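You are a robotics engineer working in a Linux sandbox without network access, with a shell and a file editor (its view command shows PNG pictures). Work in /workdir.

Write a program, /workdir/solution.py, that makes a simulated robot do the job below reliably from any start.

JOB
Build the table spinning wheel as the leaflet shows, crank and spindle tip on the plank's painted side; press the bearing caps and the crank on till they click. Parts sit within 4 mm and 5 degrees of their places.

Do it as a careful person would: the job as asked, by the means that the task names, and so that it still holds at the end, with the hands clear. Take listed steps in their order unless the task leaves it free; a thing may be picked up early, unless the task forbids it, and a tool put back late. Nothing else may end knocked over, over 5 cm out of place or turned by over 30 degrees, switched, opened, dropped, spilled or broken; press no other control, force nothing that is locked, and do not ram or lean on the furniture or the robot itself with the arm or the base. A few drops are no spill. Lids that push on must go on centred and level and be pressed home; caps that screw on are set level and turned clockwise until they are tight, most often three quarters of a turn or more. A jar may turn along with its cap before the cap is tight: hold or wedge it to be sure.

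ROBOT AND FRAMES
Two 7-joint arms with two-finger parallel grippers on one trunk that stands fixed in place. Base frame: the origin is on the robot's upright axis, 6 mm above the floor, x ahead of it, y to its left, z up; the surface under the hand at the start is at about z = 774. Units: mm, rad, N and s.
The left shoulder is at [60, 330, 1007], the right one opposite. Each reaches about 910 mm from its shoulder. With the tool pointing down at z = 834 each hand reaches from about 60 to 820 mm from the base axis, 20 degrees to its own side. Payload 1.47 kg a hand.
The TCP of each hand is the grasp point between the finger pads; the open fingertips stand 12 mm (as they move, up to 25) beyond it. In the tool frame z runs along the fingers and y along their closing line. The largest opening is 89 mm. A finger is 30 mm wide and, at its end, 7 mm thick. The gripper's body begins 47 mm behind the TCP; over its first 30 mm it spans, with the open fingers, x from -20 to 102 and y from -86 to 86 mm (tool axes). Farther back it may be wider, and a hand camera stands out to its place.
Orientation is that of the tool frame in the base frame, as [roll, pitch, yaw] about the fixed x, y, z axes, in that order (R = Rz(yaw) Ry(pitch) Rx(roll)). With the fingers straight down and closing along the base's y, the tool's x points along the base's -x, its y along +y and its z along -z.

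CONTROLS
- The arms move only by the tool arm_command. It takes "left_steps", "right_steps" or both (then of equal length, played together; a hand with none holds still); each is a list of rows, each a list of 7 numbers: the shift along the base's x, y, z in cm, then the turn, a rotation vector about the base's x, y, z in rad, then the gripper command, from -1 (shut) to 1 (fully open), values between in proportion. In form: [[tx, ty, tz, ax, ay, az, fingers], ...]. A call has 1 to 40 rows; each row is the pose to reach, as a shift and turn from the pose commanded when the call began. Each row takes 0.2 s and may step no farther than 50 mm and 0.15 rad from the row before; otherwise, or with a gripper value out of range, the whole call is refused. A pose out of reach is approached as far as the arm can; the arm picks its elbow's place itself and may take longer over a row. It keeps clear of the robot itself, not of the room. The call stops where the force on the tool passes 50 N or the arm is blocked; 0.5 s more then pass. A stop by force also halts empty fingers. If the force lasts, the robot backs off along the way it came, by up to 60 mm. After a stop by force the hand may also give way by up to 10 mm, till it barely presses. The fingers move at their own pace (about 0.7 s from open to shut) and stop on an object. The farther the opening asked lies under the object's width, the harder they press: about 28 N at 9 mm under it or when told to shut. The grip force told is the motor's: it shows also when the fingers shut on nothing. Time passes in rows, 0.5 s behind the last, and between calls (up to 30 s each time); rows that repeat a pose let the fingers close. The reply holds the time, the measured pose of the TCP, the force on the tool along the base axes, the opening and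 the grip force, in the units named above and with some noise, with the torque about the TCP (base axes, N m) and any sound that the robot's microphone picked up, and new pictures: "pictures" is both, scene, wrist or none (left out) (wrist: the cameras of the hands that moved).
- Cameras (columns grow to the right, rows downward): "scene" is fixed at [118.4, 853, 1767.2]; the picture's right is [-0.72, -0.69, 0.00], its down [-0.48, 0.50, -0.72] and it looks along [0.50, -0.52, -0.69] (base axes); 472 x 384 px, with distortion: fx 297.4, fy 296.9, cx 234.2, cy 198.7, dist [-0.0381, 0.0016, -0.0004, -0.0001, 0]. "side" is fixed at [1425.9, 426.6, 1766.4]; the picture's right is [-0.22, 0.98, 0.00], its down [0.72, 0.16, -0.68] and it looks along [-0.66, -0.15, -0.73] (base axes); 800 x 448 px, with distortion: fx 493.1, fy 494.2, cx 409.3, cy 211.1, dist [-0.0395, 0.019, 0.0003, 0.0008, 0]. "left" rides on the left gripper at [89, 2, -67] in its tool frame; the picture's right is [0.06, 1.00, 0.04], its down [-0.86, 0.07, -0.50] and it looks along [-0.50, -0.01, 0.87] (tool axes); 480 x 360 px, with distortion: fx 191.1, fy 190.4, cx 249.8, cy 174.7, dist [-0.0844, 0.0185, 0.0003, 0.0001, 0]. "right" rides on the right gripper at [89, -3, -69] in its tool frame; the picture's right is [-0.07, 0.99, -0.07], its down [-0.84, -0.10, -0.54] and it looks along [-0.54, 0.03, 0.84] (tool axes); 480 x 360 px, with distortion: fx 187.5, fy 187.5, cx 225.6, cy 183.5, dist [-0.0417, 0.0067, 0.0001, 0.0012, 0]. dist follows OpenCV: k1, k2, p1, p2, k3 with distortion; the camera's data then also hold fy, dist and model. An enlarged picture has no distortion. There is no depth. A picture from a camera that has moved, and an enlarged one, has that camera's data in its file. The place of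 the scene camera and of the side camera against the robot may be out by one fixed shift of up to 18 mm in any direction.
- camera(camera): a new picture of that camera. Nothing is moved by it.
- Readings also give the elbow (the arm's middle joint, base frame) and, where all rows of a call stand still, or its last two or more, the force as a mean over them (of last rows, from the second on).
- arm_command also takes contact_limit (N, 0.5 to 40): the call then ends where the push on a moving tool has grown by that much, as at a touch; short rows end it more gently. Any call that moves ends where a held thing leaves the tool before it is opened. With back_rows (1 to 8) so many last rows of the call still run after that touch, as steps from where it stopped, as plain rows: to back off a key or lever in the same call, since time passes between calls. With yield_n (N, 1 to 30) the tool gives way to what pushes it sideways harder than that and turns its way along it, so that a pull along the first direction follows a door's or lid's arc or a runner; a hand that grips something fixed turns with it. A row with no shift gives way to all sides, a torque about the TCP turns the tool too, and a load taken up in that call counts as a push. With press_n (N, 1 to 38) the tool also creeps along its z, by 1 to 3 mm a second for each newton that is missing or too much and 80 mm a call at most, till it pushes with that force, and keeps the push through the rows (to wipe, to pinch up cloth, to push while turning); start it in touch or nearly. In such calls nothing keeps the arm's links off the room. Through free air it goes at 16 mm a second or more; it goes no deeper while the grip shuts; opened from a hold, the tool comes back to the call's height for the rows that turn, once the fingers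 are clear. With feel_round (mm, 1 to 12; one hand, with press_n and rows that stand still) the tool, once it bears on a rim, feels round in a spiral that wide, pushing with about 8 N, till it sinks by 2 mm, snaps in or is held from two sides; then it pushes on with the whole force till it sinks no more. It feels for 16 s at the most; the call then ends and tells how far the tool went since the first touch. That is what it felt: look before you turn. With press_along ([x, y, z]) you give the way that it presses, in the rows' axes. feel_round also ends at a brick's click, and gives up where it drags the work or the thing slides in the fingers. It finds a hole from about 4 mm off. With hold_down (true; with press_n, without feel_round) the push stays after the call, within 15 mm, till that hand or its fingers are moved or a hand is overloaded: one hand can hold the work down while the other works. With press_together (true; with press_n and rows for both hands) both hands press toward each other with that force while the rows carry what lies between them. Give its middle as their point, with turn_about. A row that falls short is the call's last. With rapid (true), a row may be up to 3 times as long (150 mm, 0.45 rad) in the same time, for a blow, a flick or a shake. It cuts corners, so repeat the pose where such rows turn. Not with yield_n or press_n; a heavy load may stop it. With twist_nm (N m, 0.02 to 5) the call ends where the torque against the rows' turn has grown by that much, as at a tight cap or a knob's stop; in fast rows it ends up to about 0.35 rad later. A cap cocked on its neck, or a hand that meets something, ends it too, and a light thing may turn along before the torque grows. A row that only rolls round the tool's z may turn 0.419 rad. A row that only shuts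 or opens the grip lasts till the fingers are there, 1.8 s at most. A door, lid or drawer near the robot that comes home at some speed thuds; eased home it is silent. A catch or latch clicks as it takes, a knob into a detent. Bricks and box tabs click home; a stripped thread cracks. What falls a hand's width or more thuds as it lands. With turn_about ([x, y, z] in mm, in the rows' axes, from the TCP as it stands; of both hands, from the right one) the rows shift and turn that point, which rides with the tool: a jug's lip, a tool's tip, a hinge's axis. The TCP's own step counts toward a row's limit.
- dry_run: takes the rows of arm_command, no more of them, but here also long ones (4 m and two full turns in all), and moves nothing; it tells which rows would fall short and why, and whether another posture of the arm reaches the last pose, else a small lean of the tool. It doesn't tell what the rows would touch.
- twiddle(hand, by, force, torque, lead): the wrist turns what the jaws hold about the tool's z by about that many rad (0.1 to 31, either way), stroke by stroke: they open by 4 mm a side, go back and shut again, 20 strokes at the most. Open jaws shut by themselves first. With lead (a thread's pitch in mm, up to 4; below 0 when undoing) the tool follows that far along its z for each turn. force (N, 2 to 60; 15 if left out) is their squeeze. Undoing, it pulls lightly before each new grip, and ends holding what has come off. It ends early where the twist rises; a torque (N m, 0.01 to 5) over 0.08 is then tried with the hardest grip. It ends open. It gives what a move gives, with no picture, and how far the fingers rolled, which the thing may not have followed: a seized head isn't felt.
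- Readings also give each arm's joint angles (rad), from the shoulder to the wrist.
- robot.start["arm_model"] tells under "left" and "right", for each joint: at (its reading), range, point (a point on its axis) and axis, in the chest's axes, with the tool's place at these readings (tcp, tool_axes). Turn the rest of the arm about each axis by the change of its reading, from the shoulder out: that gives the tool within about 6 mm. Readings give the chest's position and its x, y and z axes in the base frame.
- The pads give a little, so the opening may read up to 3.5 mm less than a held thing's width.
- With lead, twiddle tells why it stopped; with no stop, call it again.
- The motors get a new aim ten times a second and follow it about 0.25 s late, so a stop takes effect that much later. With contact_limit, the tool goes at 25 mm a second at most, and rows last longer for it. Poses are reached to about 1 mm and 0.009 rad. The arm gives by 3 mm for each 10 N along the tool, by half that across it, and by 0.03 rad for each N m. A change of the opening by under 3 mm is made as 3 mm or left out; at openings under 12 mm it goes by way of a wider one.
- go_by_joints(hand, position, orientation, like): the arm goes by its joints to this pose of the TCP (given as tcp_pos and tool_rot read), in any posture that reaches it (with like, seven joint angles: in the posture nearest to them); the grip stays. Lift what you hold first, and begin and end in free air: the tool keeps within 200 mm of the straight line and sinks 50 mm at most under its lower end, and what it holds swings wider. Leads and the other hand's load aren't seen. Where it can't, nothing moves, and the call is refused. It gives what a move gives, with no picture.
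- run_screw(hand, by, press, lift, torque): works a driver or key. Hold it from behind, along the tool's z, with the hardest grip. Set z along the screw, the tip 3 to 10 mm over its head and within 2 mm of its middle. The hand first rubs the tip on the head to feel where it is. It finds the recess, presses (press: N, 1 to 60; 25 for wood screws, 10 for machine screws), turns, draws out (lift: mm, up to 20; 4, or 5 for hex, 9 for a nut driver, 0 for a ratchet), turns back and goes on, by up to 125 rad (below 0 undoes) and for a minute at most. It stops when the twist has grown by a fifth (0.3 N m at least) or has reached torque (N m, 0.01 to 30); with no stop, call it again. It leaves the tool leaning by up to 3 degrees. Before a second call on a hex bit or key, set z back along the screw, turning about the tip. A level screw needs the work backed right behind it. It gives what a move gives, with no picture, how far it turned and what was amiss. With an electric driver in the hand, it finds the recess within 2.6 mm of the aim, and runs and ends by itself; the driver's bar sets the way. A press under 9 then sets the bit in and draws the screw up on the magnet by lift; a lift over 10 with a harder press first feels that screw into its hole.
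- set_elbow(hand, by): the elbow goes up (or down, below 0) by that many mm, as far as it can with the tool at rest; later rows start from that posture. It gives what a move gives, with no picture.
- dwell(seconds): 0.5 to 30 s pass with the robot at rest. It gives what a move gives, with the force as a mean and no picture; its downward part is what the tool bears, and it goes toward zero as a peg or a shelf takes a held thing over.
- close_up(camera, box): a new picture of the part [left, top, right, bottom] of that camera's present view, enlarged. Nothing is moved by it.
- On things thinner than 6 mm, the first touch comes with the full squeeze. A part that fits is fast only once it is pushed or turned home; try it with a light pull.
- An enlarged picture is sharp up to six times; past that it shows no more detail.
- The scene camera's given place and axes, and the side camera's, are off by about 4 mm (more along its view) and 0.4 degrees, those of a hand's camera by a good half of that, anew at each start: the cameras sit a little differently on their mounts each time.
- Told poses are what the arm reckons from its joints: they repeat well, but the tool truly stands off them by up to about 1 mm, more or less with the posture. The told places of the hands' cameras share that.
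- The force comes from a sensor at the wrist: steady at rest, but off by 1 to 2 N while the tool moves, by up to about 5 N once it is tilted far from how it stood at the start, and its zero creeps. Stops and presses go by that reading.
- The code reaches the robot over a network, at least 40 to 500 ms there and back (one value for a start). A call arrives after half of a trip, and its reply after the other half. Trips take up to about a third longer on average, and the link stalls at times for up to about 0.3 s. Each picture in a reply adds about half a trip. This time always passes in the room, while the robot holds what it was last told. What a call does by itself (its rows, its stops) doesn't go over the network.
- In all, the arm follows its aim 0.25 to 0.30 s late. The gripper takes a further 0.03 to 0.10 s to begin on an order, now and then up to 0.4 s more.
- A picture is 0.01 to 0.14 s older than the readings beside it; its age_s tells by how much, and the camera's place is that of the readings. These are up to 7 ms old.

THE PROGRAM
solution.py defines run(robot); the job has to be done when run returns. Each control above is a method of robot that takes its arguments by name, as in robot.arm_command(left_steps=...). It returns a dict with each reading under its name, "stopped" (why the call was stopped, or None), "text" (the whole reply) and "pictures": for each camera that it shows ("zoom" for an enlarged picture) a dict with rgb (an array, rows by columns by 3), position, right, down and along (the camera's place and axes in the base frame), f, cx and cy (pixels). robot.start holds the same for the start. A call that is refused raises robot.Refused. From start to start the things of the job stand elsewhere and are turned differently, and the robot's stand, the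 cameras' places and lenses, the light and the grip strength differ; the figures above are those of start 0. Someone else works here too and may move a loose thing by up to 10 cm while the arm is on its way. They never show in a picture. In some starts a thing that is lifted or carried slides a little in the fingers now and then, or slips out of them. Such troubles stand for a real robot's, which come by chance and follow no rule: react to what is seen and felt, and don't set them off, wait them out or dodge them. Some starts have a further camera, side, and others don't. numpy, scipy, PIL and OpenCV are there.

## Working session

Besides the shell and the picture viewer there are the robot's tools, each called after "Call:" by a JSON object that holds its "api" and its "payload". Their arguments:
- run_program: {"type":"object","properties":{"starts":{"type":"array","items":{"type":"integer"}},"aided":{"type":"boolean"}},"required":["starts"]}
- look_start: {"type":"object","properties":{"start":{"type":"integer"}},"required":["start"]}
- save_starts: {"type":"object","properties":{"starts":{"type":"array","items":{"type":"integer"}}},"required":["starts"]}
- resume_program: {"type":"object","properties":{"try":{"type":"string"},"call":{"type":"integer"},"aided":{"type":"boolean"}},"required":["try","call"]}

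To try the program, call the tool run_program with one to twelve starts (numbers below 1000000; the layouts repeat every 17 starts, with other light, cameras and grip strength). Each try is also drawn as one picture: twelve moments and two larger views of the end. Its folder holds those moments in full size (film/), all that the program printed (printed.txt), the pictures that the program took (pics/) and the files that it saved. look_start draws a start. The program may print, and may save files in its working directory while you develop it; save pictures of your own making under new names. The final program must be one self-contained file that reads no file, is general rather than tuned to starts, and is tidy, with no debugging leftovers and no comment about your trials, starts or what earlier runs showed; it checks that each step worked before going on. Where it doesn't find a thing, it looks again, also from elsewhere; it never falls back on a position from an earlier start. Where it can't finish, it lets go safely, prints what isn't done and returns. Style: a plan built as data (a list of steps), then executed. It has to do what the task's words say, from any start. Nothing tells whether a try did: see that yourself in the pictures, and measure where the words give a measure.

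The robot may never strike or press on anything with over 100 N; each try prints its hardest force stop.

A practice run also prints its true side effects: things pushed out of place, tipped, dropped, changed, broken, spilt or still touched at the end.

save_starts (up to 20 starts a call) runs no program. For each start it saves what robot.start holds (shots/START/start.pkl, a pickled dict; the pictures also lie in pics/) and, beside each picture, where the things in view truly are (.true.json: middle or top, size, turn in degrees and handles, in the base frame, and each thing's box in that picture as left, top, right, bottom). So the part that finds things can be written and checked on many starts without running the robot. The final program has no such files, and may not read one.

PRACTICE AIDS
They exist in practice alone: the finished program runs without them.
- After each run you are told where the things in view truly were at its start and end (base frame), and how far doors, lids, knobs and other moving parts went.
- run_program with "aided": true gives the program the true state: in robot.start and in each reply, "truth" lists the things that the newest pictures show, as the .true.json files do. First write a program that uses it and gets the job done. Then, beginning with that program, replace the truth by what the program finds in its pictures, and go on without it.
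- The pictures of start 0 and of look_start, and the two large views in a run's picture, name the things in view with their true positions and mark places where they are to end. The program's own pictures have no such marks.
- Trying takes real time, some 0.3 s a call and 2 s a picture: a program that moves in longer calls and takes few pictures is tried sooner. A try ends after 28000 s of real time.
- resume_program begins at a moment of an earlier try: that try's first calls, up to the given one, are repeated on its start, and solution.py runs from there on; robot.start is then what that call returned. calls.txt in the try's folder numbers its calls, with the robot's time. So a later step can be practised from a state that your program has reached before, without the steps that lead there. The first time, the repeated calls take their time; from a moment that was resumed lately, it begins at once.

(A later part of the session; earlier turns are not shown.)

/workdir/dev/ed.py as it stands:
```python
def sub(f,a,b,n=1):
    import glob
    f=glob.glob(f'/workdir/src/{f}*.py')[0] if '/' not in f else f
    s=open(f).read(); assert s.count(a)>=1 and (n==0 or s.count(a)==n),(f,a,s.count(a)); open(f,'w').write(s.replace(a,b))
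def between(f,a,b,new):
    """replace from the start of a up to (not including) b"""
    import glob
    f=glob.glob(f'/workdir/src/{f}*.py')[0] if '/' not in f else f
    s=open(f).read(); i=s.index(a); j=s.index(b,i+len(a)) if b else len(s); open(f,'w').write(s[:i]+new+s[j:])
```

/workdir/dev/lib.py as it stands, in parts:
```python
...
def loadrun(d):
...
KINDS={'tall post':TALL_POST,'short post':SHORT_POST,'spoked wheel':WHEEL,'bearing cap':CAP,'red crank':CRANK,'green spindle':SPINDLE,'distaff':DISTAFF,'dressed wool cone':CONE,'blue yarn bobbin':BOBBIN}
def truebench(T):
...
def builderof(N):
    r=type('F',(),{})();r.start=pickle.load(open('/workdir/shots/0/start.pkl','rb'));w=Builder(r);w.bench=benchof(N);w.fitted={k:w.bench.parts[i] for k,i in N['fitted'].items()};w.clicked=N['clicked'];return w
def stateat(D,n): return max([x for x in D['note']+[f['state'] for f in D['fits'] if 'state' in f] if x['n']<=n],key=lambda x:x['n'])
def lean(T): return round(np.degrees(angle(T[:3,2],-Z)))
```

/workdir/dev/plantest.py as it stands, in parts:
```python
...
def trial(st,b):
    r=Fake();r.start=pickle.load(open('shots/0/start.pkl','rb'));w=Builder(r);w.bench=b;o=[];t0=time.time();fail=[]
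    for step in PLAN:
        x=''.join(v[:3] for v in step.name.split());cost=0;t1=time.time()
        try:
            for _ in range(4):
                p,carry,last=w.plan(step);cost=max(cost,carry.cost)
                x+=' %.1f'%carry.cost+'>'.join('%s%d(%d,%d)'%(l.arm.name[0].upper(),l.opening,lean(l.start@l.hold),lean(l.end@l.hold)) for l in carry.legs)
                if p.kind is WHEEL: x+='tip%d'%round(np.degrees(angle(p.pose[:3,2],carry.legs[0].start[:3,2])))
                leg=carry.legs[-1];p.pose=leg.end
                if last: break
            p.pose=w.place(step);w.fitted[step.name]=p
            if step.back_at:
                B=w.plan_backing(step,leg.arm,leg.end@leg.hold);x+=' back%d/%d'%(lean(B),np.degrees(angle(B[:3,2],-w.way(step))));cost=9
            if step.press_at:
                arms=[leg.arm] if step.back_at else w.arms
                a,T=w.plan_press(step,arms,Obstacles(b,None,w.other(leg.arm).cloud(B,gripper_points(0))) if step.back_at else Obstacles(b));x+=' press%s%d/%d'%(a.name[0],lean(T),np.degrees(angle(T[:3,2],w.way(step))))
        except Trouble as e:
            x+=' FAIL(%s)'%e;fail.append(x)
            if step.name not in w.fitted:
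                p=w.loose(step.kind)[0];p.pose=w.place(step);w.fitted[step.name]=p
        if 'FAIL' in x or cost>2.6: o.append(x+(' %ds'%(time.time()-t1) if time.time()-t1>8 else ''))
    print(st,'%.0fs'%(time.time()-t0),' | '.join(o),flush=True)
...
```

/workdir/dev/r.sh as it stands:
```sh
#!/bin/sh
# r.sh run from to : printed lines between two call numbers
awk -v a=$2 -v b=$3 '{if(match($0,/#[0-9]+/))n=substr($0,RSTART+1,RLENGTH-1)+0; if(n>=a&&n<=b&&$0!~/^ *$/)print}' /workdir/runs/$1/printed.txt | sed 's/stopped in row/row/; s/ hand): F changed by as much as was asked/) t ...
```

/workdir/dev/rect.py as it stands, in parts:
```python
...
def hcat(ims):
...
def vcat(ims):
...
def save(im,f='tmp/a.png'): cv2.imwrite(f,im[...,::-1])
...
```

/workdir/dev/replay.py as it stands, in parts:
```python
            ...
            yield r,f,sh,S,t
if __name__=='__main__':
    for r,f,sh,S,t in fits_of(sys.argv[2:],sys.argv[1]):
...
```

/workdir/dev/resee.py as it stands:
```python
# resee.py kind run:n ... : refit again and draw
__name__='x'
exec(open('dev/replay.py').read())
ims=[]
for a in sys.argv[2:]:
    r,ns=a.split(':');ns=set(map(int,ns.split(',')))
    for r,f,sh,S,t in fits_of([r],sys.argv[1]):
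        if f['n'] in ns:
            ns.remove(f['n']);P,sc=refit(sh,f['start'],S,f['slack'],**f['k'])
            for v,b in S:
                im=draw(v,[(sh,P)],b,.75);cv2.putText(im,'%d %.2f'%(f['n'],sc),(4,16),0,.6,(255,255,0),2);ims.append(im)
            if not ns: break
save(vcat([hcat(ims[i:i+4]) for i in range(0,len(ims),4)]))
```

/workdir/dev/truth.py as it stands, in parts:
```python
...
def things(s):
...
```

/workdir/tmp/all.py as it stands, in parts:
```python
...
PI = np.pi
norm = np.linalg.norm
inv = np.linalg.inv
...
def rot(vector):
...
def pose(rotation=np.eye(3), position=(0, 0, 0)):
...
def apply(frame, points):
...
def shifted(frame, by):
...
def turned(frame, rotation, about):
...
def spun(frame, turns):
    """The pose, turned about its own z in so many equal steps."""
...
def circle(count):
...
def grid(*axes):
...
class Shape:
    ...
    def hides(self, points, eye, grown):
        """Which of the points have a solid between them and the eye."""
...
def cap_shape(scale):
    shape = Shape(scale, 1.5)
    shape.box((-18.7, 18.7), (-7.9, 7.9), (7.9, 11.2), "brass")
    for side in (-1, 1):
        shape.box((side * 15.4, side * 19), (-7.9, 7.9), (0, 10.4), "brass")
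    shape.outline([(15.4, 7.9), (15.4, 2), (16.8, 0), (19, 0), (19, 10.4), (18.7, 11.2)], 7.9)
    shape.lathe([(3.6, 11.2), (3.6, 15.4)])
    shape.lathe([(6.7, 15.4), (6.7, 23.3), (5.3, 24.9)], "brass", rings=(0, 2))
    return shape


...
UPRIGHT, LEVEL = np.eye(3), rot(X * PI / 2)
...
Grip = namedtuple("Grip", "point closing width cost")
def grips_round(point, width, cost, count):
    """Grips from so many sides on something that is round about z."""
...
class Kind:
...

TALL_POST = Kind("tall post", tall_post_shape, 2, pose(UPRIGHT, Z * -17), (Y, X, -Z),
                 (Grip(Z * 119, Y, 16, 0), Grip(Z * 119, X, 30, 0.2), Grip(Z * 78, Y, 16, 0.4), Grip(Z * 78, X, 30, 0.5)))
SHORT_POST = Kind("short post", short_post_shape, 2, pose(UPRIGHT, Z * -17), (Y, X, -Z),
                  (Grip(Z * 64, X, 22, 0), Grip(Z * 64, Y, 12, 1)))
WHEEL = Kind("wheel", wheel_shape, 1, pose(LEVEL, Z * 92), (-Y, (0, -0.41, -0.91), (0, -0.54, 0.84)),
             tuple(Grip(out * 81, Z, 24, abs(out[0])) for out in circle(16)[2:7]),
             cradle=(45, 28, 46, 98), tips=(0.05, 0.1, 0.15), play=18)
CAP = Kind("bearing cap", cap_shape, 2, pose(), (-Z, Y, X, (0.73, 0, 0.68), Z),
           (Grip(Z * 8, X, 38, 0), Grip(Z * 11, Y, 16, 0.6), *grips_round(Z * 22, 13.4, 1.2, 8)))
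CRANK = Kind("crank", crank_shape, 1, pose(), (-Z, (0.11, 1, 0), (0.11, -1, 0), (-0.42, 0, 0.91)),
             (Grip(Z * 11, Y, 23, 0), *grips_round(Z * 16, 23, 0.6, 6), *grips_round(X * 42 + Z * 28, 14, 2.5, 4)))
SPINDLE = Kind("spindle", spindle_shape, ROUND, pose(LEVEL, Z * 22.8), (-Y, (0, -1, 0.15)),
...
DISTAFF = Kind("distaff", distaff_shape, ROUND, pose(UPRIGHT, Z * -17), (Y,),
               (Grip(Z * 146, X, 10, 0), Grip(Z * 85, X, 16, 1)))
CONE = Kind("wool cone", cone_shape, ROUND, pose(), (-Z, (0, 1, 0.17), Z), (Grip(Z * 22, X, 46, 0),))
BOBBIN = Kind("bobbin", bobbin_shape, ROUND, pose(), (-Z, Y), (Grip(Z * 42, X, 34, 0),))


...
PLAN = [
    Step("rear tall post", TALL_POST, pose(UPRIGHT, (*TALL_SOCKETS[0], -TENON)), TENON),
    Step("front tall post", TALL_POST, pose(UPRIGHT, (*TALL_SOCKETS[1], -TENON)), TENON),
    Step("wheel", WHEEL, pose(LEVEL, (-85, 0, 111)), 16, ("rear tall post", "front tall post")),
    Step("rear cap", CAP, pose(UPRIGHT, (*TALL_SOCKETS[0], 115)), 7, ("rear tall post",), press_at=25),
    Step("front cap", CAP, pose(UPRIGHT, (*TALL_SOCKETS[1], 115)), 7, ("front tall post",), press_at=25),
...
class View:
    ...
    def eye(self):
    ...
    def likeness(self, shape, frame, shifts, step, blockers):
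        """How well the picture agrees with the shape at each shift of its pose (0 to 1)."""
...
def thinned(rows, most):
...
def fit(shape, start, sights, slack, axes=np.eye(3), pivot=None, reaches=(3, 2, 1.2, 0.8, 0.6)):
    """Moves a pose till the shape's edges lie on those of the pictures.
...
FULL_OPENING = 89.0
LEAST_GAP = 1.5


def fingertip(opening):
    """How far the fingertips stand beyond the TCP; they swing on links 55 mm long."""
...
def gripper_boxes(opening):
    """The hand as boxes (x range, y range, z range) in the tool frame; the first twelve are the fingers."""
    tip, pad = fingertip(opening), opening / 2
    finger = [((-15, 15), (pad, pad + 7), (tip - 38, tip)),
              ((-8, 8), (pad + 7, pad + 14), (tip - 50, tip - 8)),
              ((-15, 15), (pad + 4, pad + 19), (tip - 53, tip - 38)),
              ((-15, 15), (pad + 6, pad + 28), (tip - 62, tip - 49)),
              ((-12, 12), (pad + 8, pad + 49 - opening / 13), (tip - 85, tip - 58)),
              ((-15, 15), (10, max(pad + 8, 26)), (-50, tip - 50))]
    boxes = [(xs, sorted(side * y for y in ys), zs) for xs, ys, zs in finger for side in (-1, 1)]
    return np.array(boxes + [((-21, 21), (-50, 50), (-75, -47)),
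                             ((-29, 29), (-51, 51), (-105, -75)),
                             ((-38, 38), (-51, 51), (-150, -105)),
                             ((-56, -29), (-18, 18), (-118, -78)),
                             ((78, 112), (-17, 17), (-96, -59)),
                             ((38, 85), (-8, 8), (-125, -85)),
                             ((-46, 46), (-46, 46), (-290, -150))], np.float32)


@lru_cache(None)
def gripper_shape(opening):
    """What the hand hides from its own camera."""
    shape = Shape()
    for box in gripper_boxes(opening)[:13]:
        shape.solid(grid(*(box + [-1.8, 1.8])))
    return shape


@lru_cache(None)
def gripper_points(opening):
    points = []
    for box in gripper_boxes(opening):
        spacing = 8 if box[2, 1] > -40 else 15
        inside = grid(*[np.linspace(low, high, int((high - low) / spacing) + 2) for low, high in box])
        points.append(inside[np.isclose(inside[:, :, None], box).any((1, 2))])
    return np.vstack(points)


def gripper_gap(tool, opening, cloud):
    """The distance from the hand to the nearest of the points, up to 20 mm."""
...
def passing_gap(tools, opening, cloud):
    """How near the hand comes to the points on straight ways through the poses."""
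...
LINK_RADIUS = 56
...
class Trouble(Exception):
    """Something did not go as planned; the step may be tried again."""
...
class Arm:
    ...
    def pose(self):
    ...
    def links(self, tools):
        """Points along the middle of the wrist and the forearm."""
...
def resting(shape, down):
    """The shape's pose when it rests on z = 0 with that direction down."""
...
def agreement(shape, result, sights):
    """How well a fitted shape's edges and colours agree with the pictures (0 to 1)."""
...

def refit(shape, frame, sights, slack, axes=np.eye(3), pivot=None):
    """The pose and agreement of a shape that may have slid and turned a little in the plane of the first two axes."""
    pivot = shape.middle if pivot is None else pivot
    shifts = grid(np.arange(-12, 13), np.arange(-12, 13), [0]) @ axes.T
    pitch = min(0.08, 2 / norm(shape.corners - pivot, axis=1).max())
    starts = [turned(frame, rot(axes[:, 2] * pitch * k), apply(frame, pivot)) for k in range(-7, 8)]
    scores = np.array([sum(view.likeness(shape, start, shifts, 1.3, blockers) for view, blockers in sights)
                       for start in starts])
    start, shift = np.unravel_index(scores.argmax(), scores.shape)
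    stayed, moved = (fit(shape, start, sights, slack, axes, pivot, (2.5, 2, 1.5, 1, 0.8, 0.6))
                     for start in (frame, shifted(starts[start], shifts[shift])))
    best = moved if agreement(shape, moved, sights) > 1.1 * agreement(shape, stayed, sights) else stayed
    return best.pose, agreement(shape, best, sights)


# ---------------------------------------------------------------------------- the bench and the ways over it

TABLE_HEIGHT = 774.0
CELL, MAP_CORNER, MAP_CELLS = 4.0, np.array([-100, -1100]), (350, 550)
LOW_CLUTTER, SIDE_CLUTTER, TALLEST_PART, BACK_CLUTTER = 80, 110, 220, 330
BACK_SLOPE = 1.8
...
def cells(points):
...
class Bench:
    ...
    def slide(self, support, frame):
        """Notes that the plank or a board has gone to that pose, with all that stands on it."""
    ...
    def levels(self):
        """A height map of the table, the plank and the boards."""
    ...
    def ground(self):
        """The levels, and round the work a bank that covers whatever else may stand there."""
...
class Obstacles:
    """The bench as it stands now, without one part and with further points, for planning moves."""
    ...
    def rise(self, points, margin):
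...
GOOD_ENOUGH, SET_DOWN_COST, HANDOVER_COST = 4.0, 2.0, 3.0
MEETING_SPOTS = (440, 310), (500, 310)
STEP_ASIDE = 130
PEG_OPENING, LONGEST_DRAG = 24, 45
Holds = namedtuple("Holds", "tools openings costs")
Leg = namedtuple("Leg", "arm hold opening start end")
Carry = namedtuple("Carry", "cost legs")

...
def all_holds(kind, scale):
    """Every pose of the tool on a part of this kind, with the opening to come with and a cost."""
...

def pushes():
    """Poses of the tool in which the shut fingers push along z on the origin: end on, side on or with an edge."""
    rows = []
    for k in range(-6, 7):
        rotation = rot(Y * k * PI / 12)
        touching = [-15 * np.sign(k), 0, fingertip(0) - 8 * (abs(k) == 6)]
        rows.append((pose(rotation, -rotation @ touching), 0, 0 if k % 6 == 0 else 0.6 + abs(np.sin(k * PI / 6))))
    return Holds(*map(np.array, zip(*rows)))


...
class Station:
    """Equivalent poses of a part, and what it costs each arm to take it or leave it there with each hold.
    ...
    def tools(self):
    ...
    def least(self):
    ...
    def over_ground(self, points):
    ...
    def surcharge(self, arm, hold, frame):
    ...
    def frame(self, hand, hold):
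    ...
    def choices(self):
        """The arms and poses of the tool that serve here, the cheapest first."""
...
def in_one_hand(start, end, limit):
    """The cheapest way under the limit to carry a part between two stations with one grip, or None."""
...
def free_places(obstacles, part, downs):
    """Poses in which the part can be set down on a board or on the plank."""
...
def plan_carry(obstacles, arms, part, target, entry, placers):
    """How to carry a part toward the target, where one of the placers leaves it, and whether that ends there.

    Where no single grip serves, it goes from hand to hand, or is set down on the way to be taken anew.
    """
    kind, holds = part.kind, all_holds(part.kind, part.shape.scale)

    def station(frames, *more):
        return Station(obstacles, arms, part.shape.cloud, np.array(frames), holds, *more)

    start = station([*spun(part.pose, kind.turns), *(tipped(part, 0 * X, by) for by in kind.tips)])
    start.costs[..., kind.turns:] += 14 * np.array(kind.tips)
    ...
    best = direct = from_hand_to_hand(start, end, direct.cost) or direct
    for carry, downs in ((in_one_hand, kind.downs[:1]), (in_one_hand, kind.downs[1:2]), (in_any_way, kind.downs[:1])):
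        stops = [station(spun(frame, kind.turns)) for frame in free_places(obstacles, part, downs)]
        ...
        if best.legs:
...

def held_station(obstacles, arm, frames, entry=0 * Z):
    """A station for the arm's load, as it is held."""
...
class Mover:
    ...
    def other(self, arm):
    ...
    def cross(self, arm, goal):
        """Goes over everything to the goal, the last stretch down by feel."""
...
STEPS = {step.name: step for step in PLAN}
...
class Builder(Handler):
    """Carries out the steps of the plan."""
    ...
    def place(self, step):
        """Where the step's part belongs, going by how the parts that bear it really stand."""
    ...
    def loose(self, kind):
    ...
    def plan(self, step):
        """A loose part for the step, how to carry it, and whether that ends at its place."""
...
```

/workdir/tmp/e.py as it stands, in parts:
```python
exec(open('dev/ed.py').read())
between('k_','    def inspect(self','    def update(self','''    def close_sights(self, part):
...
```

View /workdir/tmp/a.png

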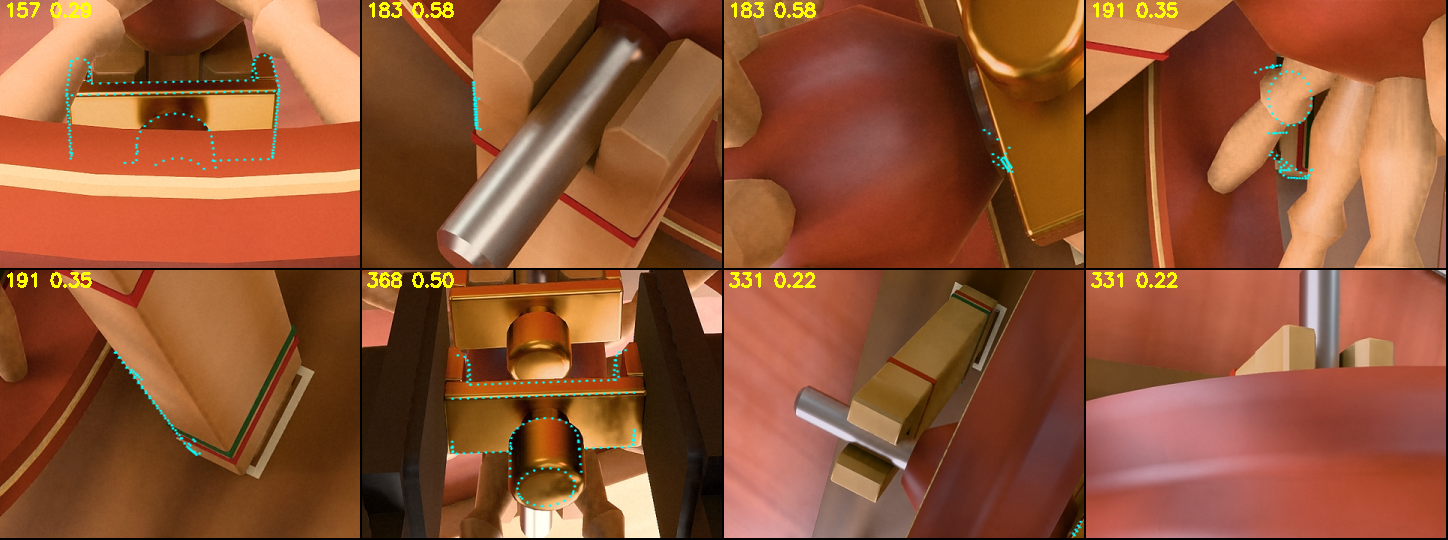

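```bash
cd /workdir && export OMP_NUM_THREADS=1 OPENBLAS_NUM_THREADS=1; python3 - <<'E'
exec(open('dev/ed.py').read())
sub('b_','(6.7, 23.3), (5.3, 24.9)','(6.7, 23.2), (5.3, 24.8)')
sub('e_','((-21, 21), (-50, 50), (-75, -47)),\n                             ((-29, 29), (-51, 51), (-105, -75)),','((-25, 29), (-50, 50), (-75, -47)),\n                             ((-30, 32), (-51, 51), (-105, -75)),')
# hinge search
between('g_','def refit(',None,'''def refit(shape, frame, sights, slack, axes=np.eye(3), pivot=None):
    """The pose and agreement of a shape that may have slid and turned a little.

    It slides along the first two axes, and turns about the third or about its own z.
    """
    pivot = shape.middle if pivot is None else pivot
    shifts = grid(np.arange(-12, 13), np.arange(-12, 13), [0]) @ axes.T
    pitch = min(0.08, 2 / norm(shape.corners - pivot, axis=1).max())
    hinges = [axes[:, 2], frame[:3, 2]] if abs(axes[:, 2] @ frame[:3, 2]) < 0.9 else [axes[:, 2]]
    starts = [turned(frame, rot(hinge * pitch * k), apply(frame, pivot)) for hinge in hinges for k in range(-7, 8)]
    scores = np.array([sum(view.likeness(shape, start, shifts, 1.3, blockers) for view, blockers in sights)
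                       for start in starts])
    start, shift = np.unravel_index(scores.argmax(), scores.shape)
    stayed, moved = (fit(shape, start, sights, slack, axes, pivot, (2.5, 2, 1.5, 1, 0.8, 0.6))
                     for start in (frame, shifted(starts[start], shifts[shift])))
    best = moved if agreement(shape, moved, sights) > 1.1 * agreement(shape, stayed, sights) else stayed
    return best.pose, agreement(shape, best, sights)


''')
E
cat > tmp/v.py <<'E'
exec(open('dev/lib.py').read())
D=loadrun('runs/020_start1');w=builderof(stateat(D,513));p=w.loose(CRANK)[0];print(p.pose,w.bench.table)
ob=Obstacles(w.bench,p);H=all_holds(CRANK,p.shape.scale);print(len(H.costs))
S=Station(ob,w.arms,p.shape.cloud,p.pose[None],H);print(np.isfinite(S.costs).sum((1,2)),S.costs.min((1,2)))
for h in range(2):
  for i in np.argsort(S.costs[h,:,0])[:3]:
    T=p.pose@H.tools[i];a=w.arms[h];print(h,S.costs[h,i],lean(T),S.over_ground(apply(T,gripper_points(H.openings[i]))),ob.rise(a.links(T),LINK_RADIUS),passing_gap([T],H.openings[i],ob.cloud),S.surcharge(a,i,p.pose))
print(ob.ground[cells(p.middle+circle(8)*40)])
E
python3 tmp/v.py
```

```text
[[  -0.82   -0.07    0.56  273.52]
 [   0.56    0.01    0.83 -275.09]
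 [  -0.06    1.      0.03  794.61]
 [   0.      0.      0.      1.  ]] 787.2722280308982
2250
[0 0] [inf inf]
0 [inf] 92 False 165.82105475511946 20.0 inf
0 [inf] 92 False 166.30889465321877 20.0 inf
0 [inf] 92 False 165.33321485702015 20.0 inf
1 [inf] 92 False 165.82105475511946 20.0 inf
1 [inf] 92 False 166.30889465321877 20.0 inf
1 [inf] 92 False 165.33321485702004 20.0 inf
[787.27 787.27 787.27 787.27 787.27 787.27 787.27 787.27]
```

```bash
cd /workdir && export OMP_NUM_THREADS=1 OPENBLAS_NUM_THREADS=1; sh dev/r.sh 020_start1 503 513; cat dev/truth.py; python3 - <<'E'
exec(open('dev/lib.py').read())
D=loadrun('runs/020_start1')
for l in D['log'][505:513]:
    for t in l['truth'] or []:
        if 'crank' in t['name']: print(l['n'],t)
for k in KINDS.values():
    t=time.time();print(k.name,len(all_holds(k,.96).costs),'%.1f'%(time.time()-t),end=' | ')
E
rm -f tmp/a.png; python3 dev/resee.py crank 020_start1:511,512,510,284,297,357,427
```

```text
 #507 best [ 270.1 -250.5 795.7] [-0.1 1. 0. ] 0.67
 #512 see crank 0.64 d[-0.5 0.6 -1.6] r[1.8 0.8 0.2] err [-0.4 0.1 -0.9]
== #512 t=1147 crank
Trouble: no hand can take the crank
== #512 review
import json,pickle,glob
def things(s):
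    T={}
    for f in glob.glob(f'/workdir/shots/{s}/pics/000_*.true.json'):
        for t in json.load(open(f))['things']: T[(t['name'],tuple(t['centre']))]=t
    return list(T.values())
507 {'name': 'red crank', 'centre': [270.0, -250.0, 795.0], 'size': [21.0, 57.0, 37.0], 'yaw': 146.0, 'tilt': 90, 'foot_top_z': [782.0, 809.0]}
509 {'name': 'red crank', 'centre': [270.0, -250.0, 795.0], 'size': [21.0, 57.0, 37.0], 'yaw': 146.0, 'tilt': 90, 'foot_top_z': [782.0, 809.0]}
512 {'name': 'red crank', 'centre': [270.0, -250.0, 795.0], 'size': [21.0, 57.0, 37.0], 'yaw': 146.0, 'tilt': 90, 'foot_top_z': [782.0, 809.0]}
tall post 1248 0.7 | short post 754 0.3 | wheel 905 0.7 | bearing cap 1656 1.1 | crank 2322 1.4 | spindle 717 0.3 | distaff 538 0.3 | wool cone 432 0.2 | bobbin 372 0.1 | 
```

View /workdir/tmp/a.png

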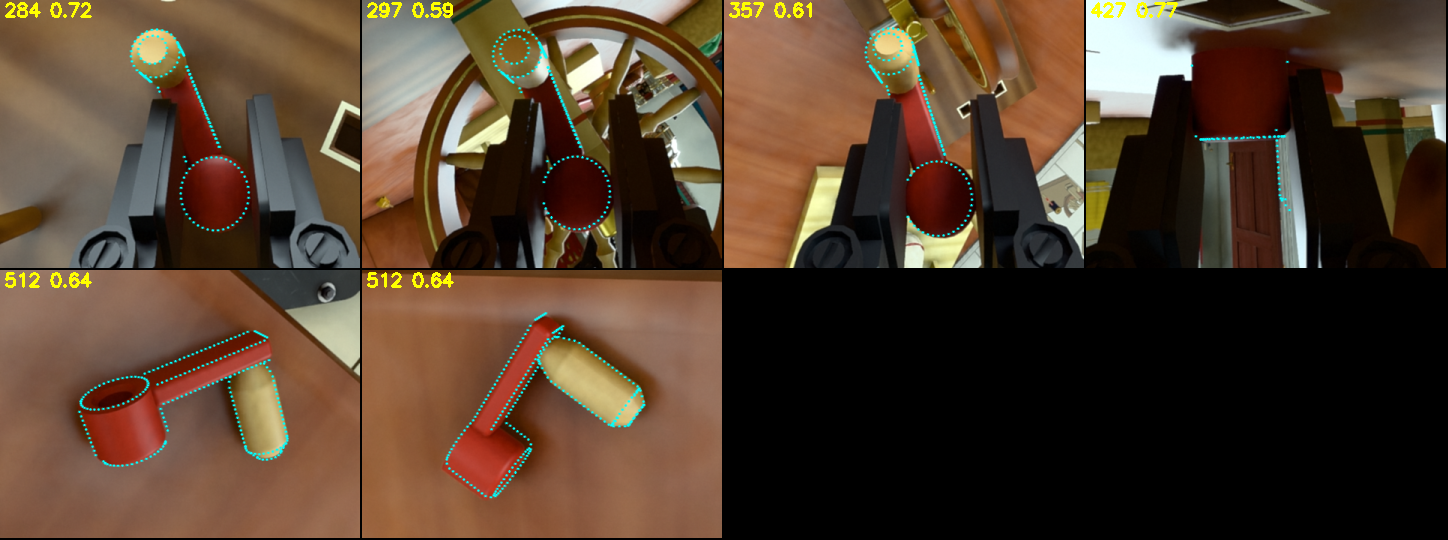

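```bash
cd /workdir && export OMP_NUM_THREADS=1 OPENBLAS_NUM_THREADS=1; python3 - <<'E'
exec(open('dev/ed.py').read())
# holds
between('i_','@lru_cache(None)\ndef all_holds','def pushes','''@lru_cache(None)
def all_holds(kind, scale):
    """Every pose of the tool on a part of this kind, with the opening to come with and a cost."""
    rows, cloud = [], thinned(kind.shape(scale).cloud, 800)
    for grip in kind.grips:
        width = grip.width * scale
        for flip, turn, (depth, aside, unsure) in itertools.product((1, -1), np.arange(24) * PI / 12, PAD_SPOTS):
            y = grip.closing * flip
            z = rot(grip.closing * turn) @ (X if grip.closing[2] else Z)
            rotation = np.column_stack([np.cross(y, z), y, z])
            tool = pose(rotation, grip.point * scale - rotation @ [aside, 0, fingertip(width) - depth])
            if gripper_gap(tool, width + 4, cloud) > 0:
                hidden = gripper_shape(round(width + 4)).hides(apply(inv(tool), cloud[:80]), USUAL_EYE, 0).mean()
                rows.append((tool, round(width + 2 * kind.play), grip.cost + unsure + 3 * hidden))
    return Holds(*map(np.array, zip(*rows)))


''')
sub('i_','STEP_ASIDE = 130\n','''STEP_ASIDE = 130
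PAD_SPOTS = [(depth, aside, cost + 0.05 * abs(aside))  # from the pads' tip, from their middle, cost
             for depth, reach, cost in ((19, 8, 0), (12, 8, 0.1), (6, 8, 0.5), (3.5, 11, 2))
             for aside in (0, -reach, reach)]
''')
sub('e_','LEAST_GAP = 1.5\n','LEAST_GAP = 1.5\nUSUAL_EYE = np.array([89.0, 0, -68])\n')
E
cat > dev/droptest.py <<'E'
# droptest.py seed count [step names..]: random dropped poses, planner only
exec(open('dev/lib.py').read())
from truth import things
rng=np.random.default_rng(int(sys.argv[1]));names=sys.argv[3:] or [s.name for s in PLAN]
def case(seed):
    rng=np.random.default_rng(seed);st=int(rng.integers(17));step=STEPS[names[rng.integers(len(names))]]
    r=type('F',(),{})();r.start=pickle.load(open('shots/0/start.pkl','rb'));w=Builder(r);b=w.bench=truebench(things(st))
    if st==4: b.slide(b.plank,shifted(b.plank.pose,X*-45))
    for s in PLAN[:PLAN.index(step)]:
        p=w.loose(s.kind)[0];p.pose=w.place(s);w.fitted[s.name]=p
    p,*o=w.loose(step.kind)
    for q in o: w.fitted['x']=q
    di=int(rng.integers(len(step.kind.downs)));ob=Obstacles(b,p);tree=cKDTree(ob.cloud[:,:2]);L=b.levels()
    while True:
        c=p.middle+(w.place(step)[:3,3]-p.middle)*rng.random()+rng.normal(0,60,3);c[2]=L[cells(c)]
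        F=pose(rot(Z*rng.random()*7),c)@resting(p.shape,step.kind.downs[di]);C=apply(F,p.shape.cloud)
        if c[0]>260 and np.ptp(L[cells(C)])<1 and tree.query(C[:,:2])[0].min()>3 and ob.ground[cells(c)]<c[2]+60: break
    p.pose=F;return w,step,p,'%d L%d %s down%d at%s'%(seed,st,step.name,di,np.rint(c-[0,0,b.table]).astype(int))
if __name__=='__main__':
  ok=0;T=[]
  for seed in range(int(sys.argv[1]),int(sys.argv[1])+int(sys.argv[2])):
    w,step,p,x=case(seed);t=time.time();n=0
    try:
        for n in range(4):
            _,carry,last=w.plan(step);x+=' %.1f'%carry.cost+'>'.join('%s%d(%d,%d)'%(l.arm.name[0].upper(),l.opening,lean(l.start@l.hold),lean(l.end@l.hold)) for l in carry.legs);p.pose=carry.legs[-1].end
            if last: ok+=1;break
        else: x+=' FAIL(loop)'
    except Trouble as e: x+=' FAIL(%s)'%e
    T.append(time.time()-t)
    if 'FAIL' in x or n>1 or os.environ.get('V'): print(x,'%.0fs'%T[-1],flush=True)
  print('ok',ok,'of',len(T),'mean %.0fs max %.0fs'%(np.mean(T),max(T)))
E
(timeout 560 python3 dev/droptest.py 0 60 > tmp/d1.txt 2>&1 &) ; timeout 560 python3 dev/droptest.py 100 60 > tmp/d2.txt 2>&1; sleep 5; cat tmp/d1.txt tmp/d2.txt
```

```text
8 L12 rear cap down1 at[ 676 -254   22] FAIL(no grips take the bearing cap to its place) 7s
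101 L5 bobbin down1 at[ 622 -130    0] FAIL(no hand can take the bobbin) 0s
109 L9 rear short post down0 at[512 162   0] FAIL(no grips take the short post to its place) 2s
110 L10 bobbin down1 at[694 -76   0] FAIL(no hand can take the bobbin) 0s
116 L4 wheel down1 at[833 227   0] FAIL(no hand can take the wheel) 1s
118 L6 bobbin down1 at[605 -28   0] FAIL(no hand can take the bobbin) 0s
130 L12 crank down1 at[671 386  22] FAIL(no hand can take the crank) 5s
131 L7 front short post down0 at[402 142  25] FAIL(no grips take the short post to its place) 6s
145 L8 front short post down0 at[452  76   0] FAIL(no grips take the short post to its place) 2s
148 L1 front short post down1 at[539  30  24] FAIL(no grips take the short post to its place) 5s
150 L8 rear tall post down1 at[ 702 -364   21] FAIL(no hand can take the tall post) 1s
152 L11 wheel down1 at[632 -18   0] FAIL(no hand can take the wheel) 1s
154 L5 front short post down1 at[614 -35  25] FAIL(no grips take the short post to its place) 5s
158 L7 bobbin down0 at[457 122  25] FAIL(no hand can take the bobbin) 24s
ok 47 of 60 mean 3s max 24s
```

```bash
cd /workdir && export OMP_NUM_THREADS=1 OPENBLAS_NUM_THREADS=1; sed -i 's/    while True:/    for it in range(99999):/; s/rng.normal(0,60,3)/rng.normal(0,60+max(0,it-200),3)/' dev/droptest.py; cat > dev/dropwhy.py <<'E'
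__name__='x';import sys
seeds=list(map(int,sys.argv[1].split(',')));sys.argv[1:2]=['0','0']
exec(open('dev/droptest.py').read())
ims=[]
for seed in seeds:
    w,step,p,x=case(seed);ob=Obstacles(w.bench,p);H=all_holds(p.kind,p.shape.scale)
    S=Station(ob,w.arms,p.shape.cloud,spun(p.pose,p.kind.turns),H);n=np.isfinite(S.costs).sum((1,2))
    C=list(itertools.islice(S.choices(),300));print(x,n,len(C),sorted(Counter((a.name[0],lean(T)//15*15) for a,T in C).items()))
    h=np.maximum(ob.ground,0).copy();np.maximum.at(h,cells(ob.cloud),ob.cloud[:,2]);im=cv2.cvtColor(np.clip(np.sqrt(np.maximum(h-w.bench.table,0))*14,0,255).astype('u1'),cv2.COLOR_GRAY2RGB);im[cells(p.cloud)]=(255,0,0)
    im=cv2.resize(im[250:85:-1,410:140:-1],None,fx=1.3,fy=1.3);cv2.putText(im,str(seed),(4,16),0,.6,(0,0,255),2);ims.append(im)
save(vcat([hcat(ims[i:i+4]) for i in range(0,len(ims),4)]))
E
rm -f tmp/a.png; python3 dev/dropwhy.py 8,101,109,110,118,130,131,145,148,150,152,158
```

```text
8 L12 rear cap down1 at[ 676 -254   22] [ 0 46] 4 [(('r', 0), 4)]
101 L5 bobbin down1 at[ 622 -130    0] [0 0] 0 []
109 L9 rear short post down0 at[512 162   0] [16 20] 36 [(('l', 0), 12), (('l', 15), 4), (('r', 0), 12), (('r', 15), 8)]
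110 L10 bobbin down1 at[694 -76   0] [0 0] 0 []
118 L6 bobbin down1 at[605 -28   0] [0 0] 0 []
130 L12 crank down1 at[671 386  22] [11  0] 0 []
131 L7 front short post down0 at[402 142  25] [20 20] 16 [(('l', 0), 4), (('l', 15), 4), (('r', 0), 4), (('r', 15), 4)]
145 L8 front short post down0 at[452  76   0] [8 8] 8 [(('l', 0), 4), (('r', 0), 4)]
148 L1 front short post down1 at[539  30  24] [70 48] 108 [(('l', 0), 24), (('l', 15), 24), (('l', 30), 8), (('l', 45), 4), (('r', 0), 24), (('r', 15), 24)]
150 L8 rear tall post down1 at[ 702 -364   21] [  0 238] 0 []
152 L11 wheel down1 at[632 -18   0] [0 0] 0 []
158 L7 bobbin down0 at[457 122  25] [4280 3276] 0 []
```

View /workdir/tmp/a.png

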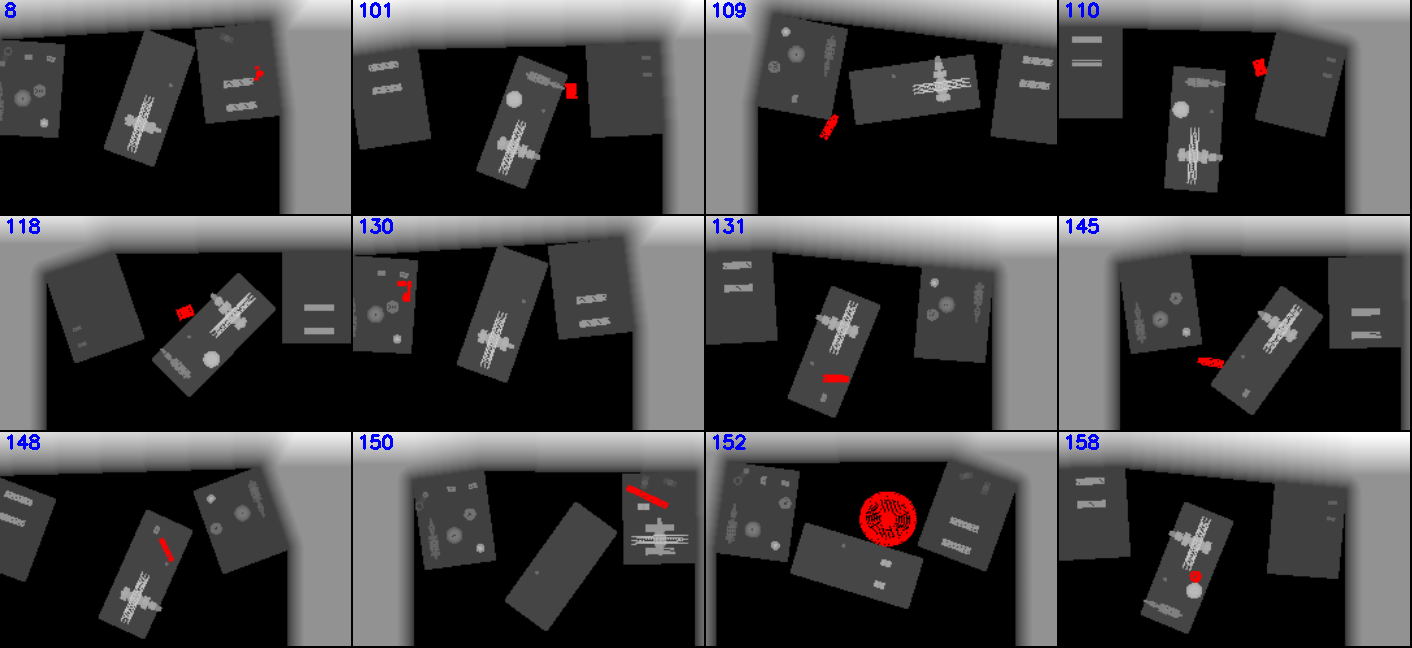

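```bash
cd /workdir && export OMP_NUM_THREADS=1 OPENBLAS_NUM_THREADS=1; python3 - <<'E'
exec(open('dev/ed.py').read())
sub('i_','(3.5, 11, 2)','(2.8, 12.2, 2.5)')
between('c_','TALL_POST = Kind','CAP = Kind','''TALL_POST = Kind("tall post", tall_post_shape, 2, pose(UPRIGHT, Z * -17), (Y, X, -Z),
                 (Grip(Z * 119, Y, 16, 0), Grip(Z * 119, X, 30, 0.2), Grip(Z * 78, Y, 16, 0.4), Grip(Z * 78, X, 30, 0.5),
                  Grip(Z * 40, Y, 16, 2), Grip(Z * 40, X, 30, 2)))
SHORT_POST = Kind("short post", short_post_shape, 2, pose(UPRIGHT, Z * -17), (Y, X, -Z),
                  (Grip(Z * 64, X, 22, 0), Grip(Z * 64, Y, 12, 1), Grip(Z * 24, X, 22, 2), Grip(Z * 24, Y, 12, 2)))
WHEEL = Kind("wheel", wheel_shape, 1, pose(LEVEL, Z * 92), (-Y, (0, -0.41, -0.91), (0, -0.54, 0.84)),
             (*(Grip(out * 81, Z, 24, abs(out[0])) for out in circle(16)[2:7]),
              *grips_round(Z * 40, 10, 12, 4), *grips_round(Z * -40, 10, 12, 4)),
             cradle=(45, 28, 46, 98), tips=(0.05, 0.1, 0.15), play=18)
''')
sub('c_','*grips_round(Z * 16, 23, 0.6, 6)','*grips_round(Z * 16, 23, 0.9, 6)')
sub('c_','(Grip(Z * 146, X, 10, 0), Grip(Z * 85, X, 16, 1))','(Grip(Z * 146, X, 10, 0), Grip(Z * 85, X, 16, 1), Grip(Z * 48, X, 17, 2))')
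sub('c_','(Grip(Z * 22, X, 46, 0),)','(Grip(Z * 22, X, 46, 0), Grip(Z * 29, Z, 58, 3))')
sub('c_','(-Z, Y), (Grip(Z * 42, X, 34, 0),))','(-Z, Y),\n              (Grip(Z * 42, X, 34, 0), Grip(Z * 4, X, 34, 1.5), Grip(Z * 23, Z, 46, 2)))')
between('i_','    for carry, downs in ((in_one_hand, kind.downs[:1])','def held_station','''    stops_on = lru_cache(None)(lambda k: [station(spun(frame, kind.turns))
                                          for frame in free_places(obstacles, part, kind.downs[k:k + 1])])
    for carry, k, most in ((in_one_hand, 0, 60), (in_one_hand, 1, 60), (in_any_way, 0, 8)):
        stops = [stop for stop in stops_on(k) if stop.least.min() < np.inf]
        for stop in sorted(stops, key=lambda stop: sum(min((stop.least + other.least).min(), 30) for other in (start, end)))[:most]:
            first = carry(start, stop, best.cost - SET_DOWN_COST - end.least.min() - stop.least.min() - 0.3)
            second = first and carry(stop, end, best.cost - SET_DOWN_COST - first.cost - 0.3)
            if second:
                best = Carry(first.cost + SET_DOWN_COST + second.cost, first.legs)
        if best.legs:
            return best, best is direct
    for k in range(len(kind.downs)):
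        for stop in sorted(stops_on(k), key=lambda stop: np.isinf(stop.least).sum()):
            first = in_one_hand(start, stop, np.inf)
            if first:
                return first, False
    raise Trouble(f"no grips take the {kind.name} to its place")


''')
sub('i_','''    Where no single grip serves, it goes from hand to hand, or is set down on the way to be taken anew.
''','''    Where no single grip serves, it goes from hand to hand, or is set down on the way to be taken anew;
    failing that, it goes to where the most grips are open.
''')
E
(timeout 560 python3 dev/droptest.py 0 100 > tmp/d1.txt 2>&1 &) ; timeout 560 python3 dev/droptest.py 100 100 > tmp/d2.txt 2>&1; sleep 15; cat tmp/d1.txt tmp/d2.txt
```

```text
8 L12 rear cap down1 at[ 676 -254   22] FAIL(no grips take the bearing cap to its place) 19s
35 L1 front cap down4 at[428 209   0] FAIL(no hand can take the bearing cap) 3s
37 L2 spindle down1 at[583 460   0] FAIL(no hand can take the spindle) 1s
130 L12 crank down1 at[671 386  22] FAIL(no hand can take the crank) 7s
150 L8 rear tall post down1 at[ 702 -364   21] FAIL(no hand can take the tall post) 1s
158 L7 bobbin down0 at[457 122  25] FAIL(no hand can take the bobbin) 30s
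161 L16 crank down2 at[551  66   0] FAIL(no hand can take the crank) 3s
180 L4 rear short post down1 at[430  12   0] FAIL(no hand can take the short post) 0s
ok 95 of 100 mean 5s max 41s
```

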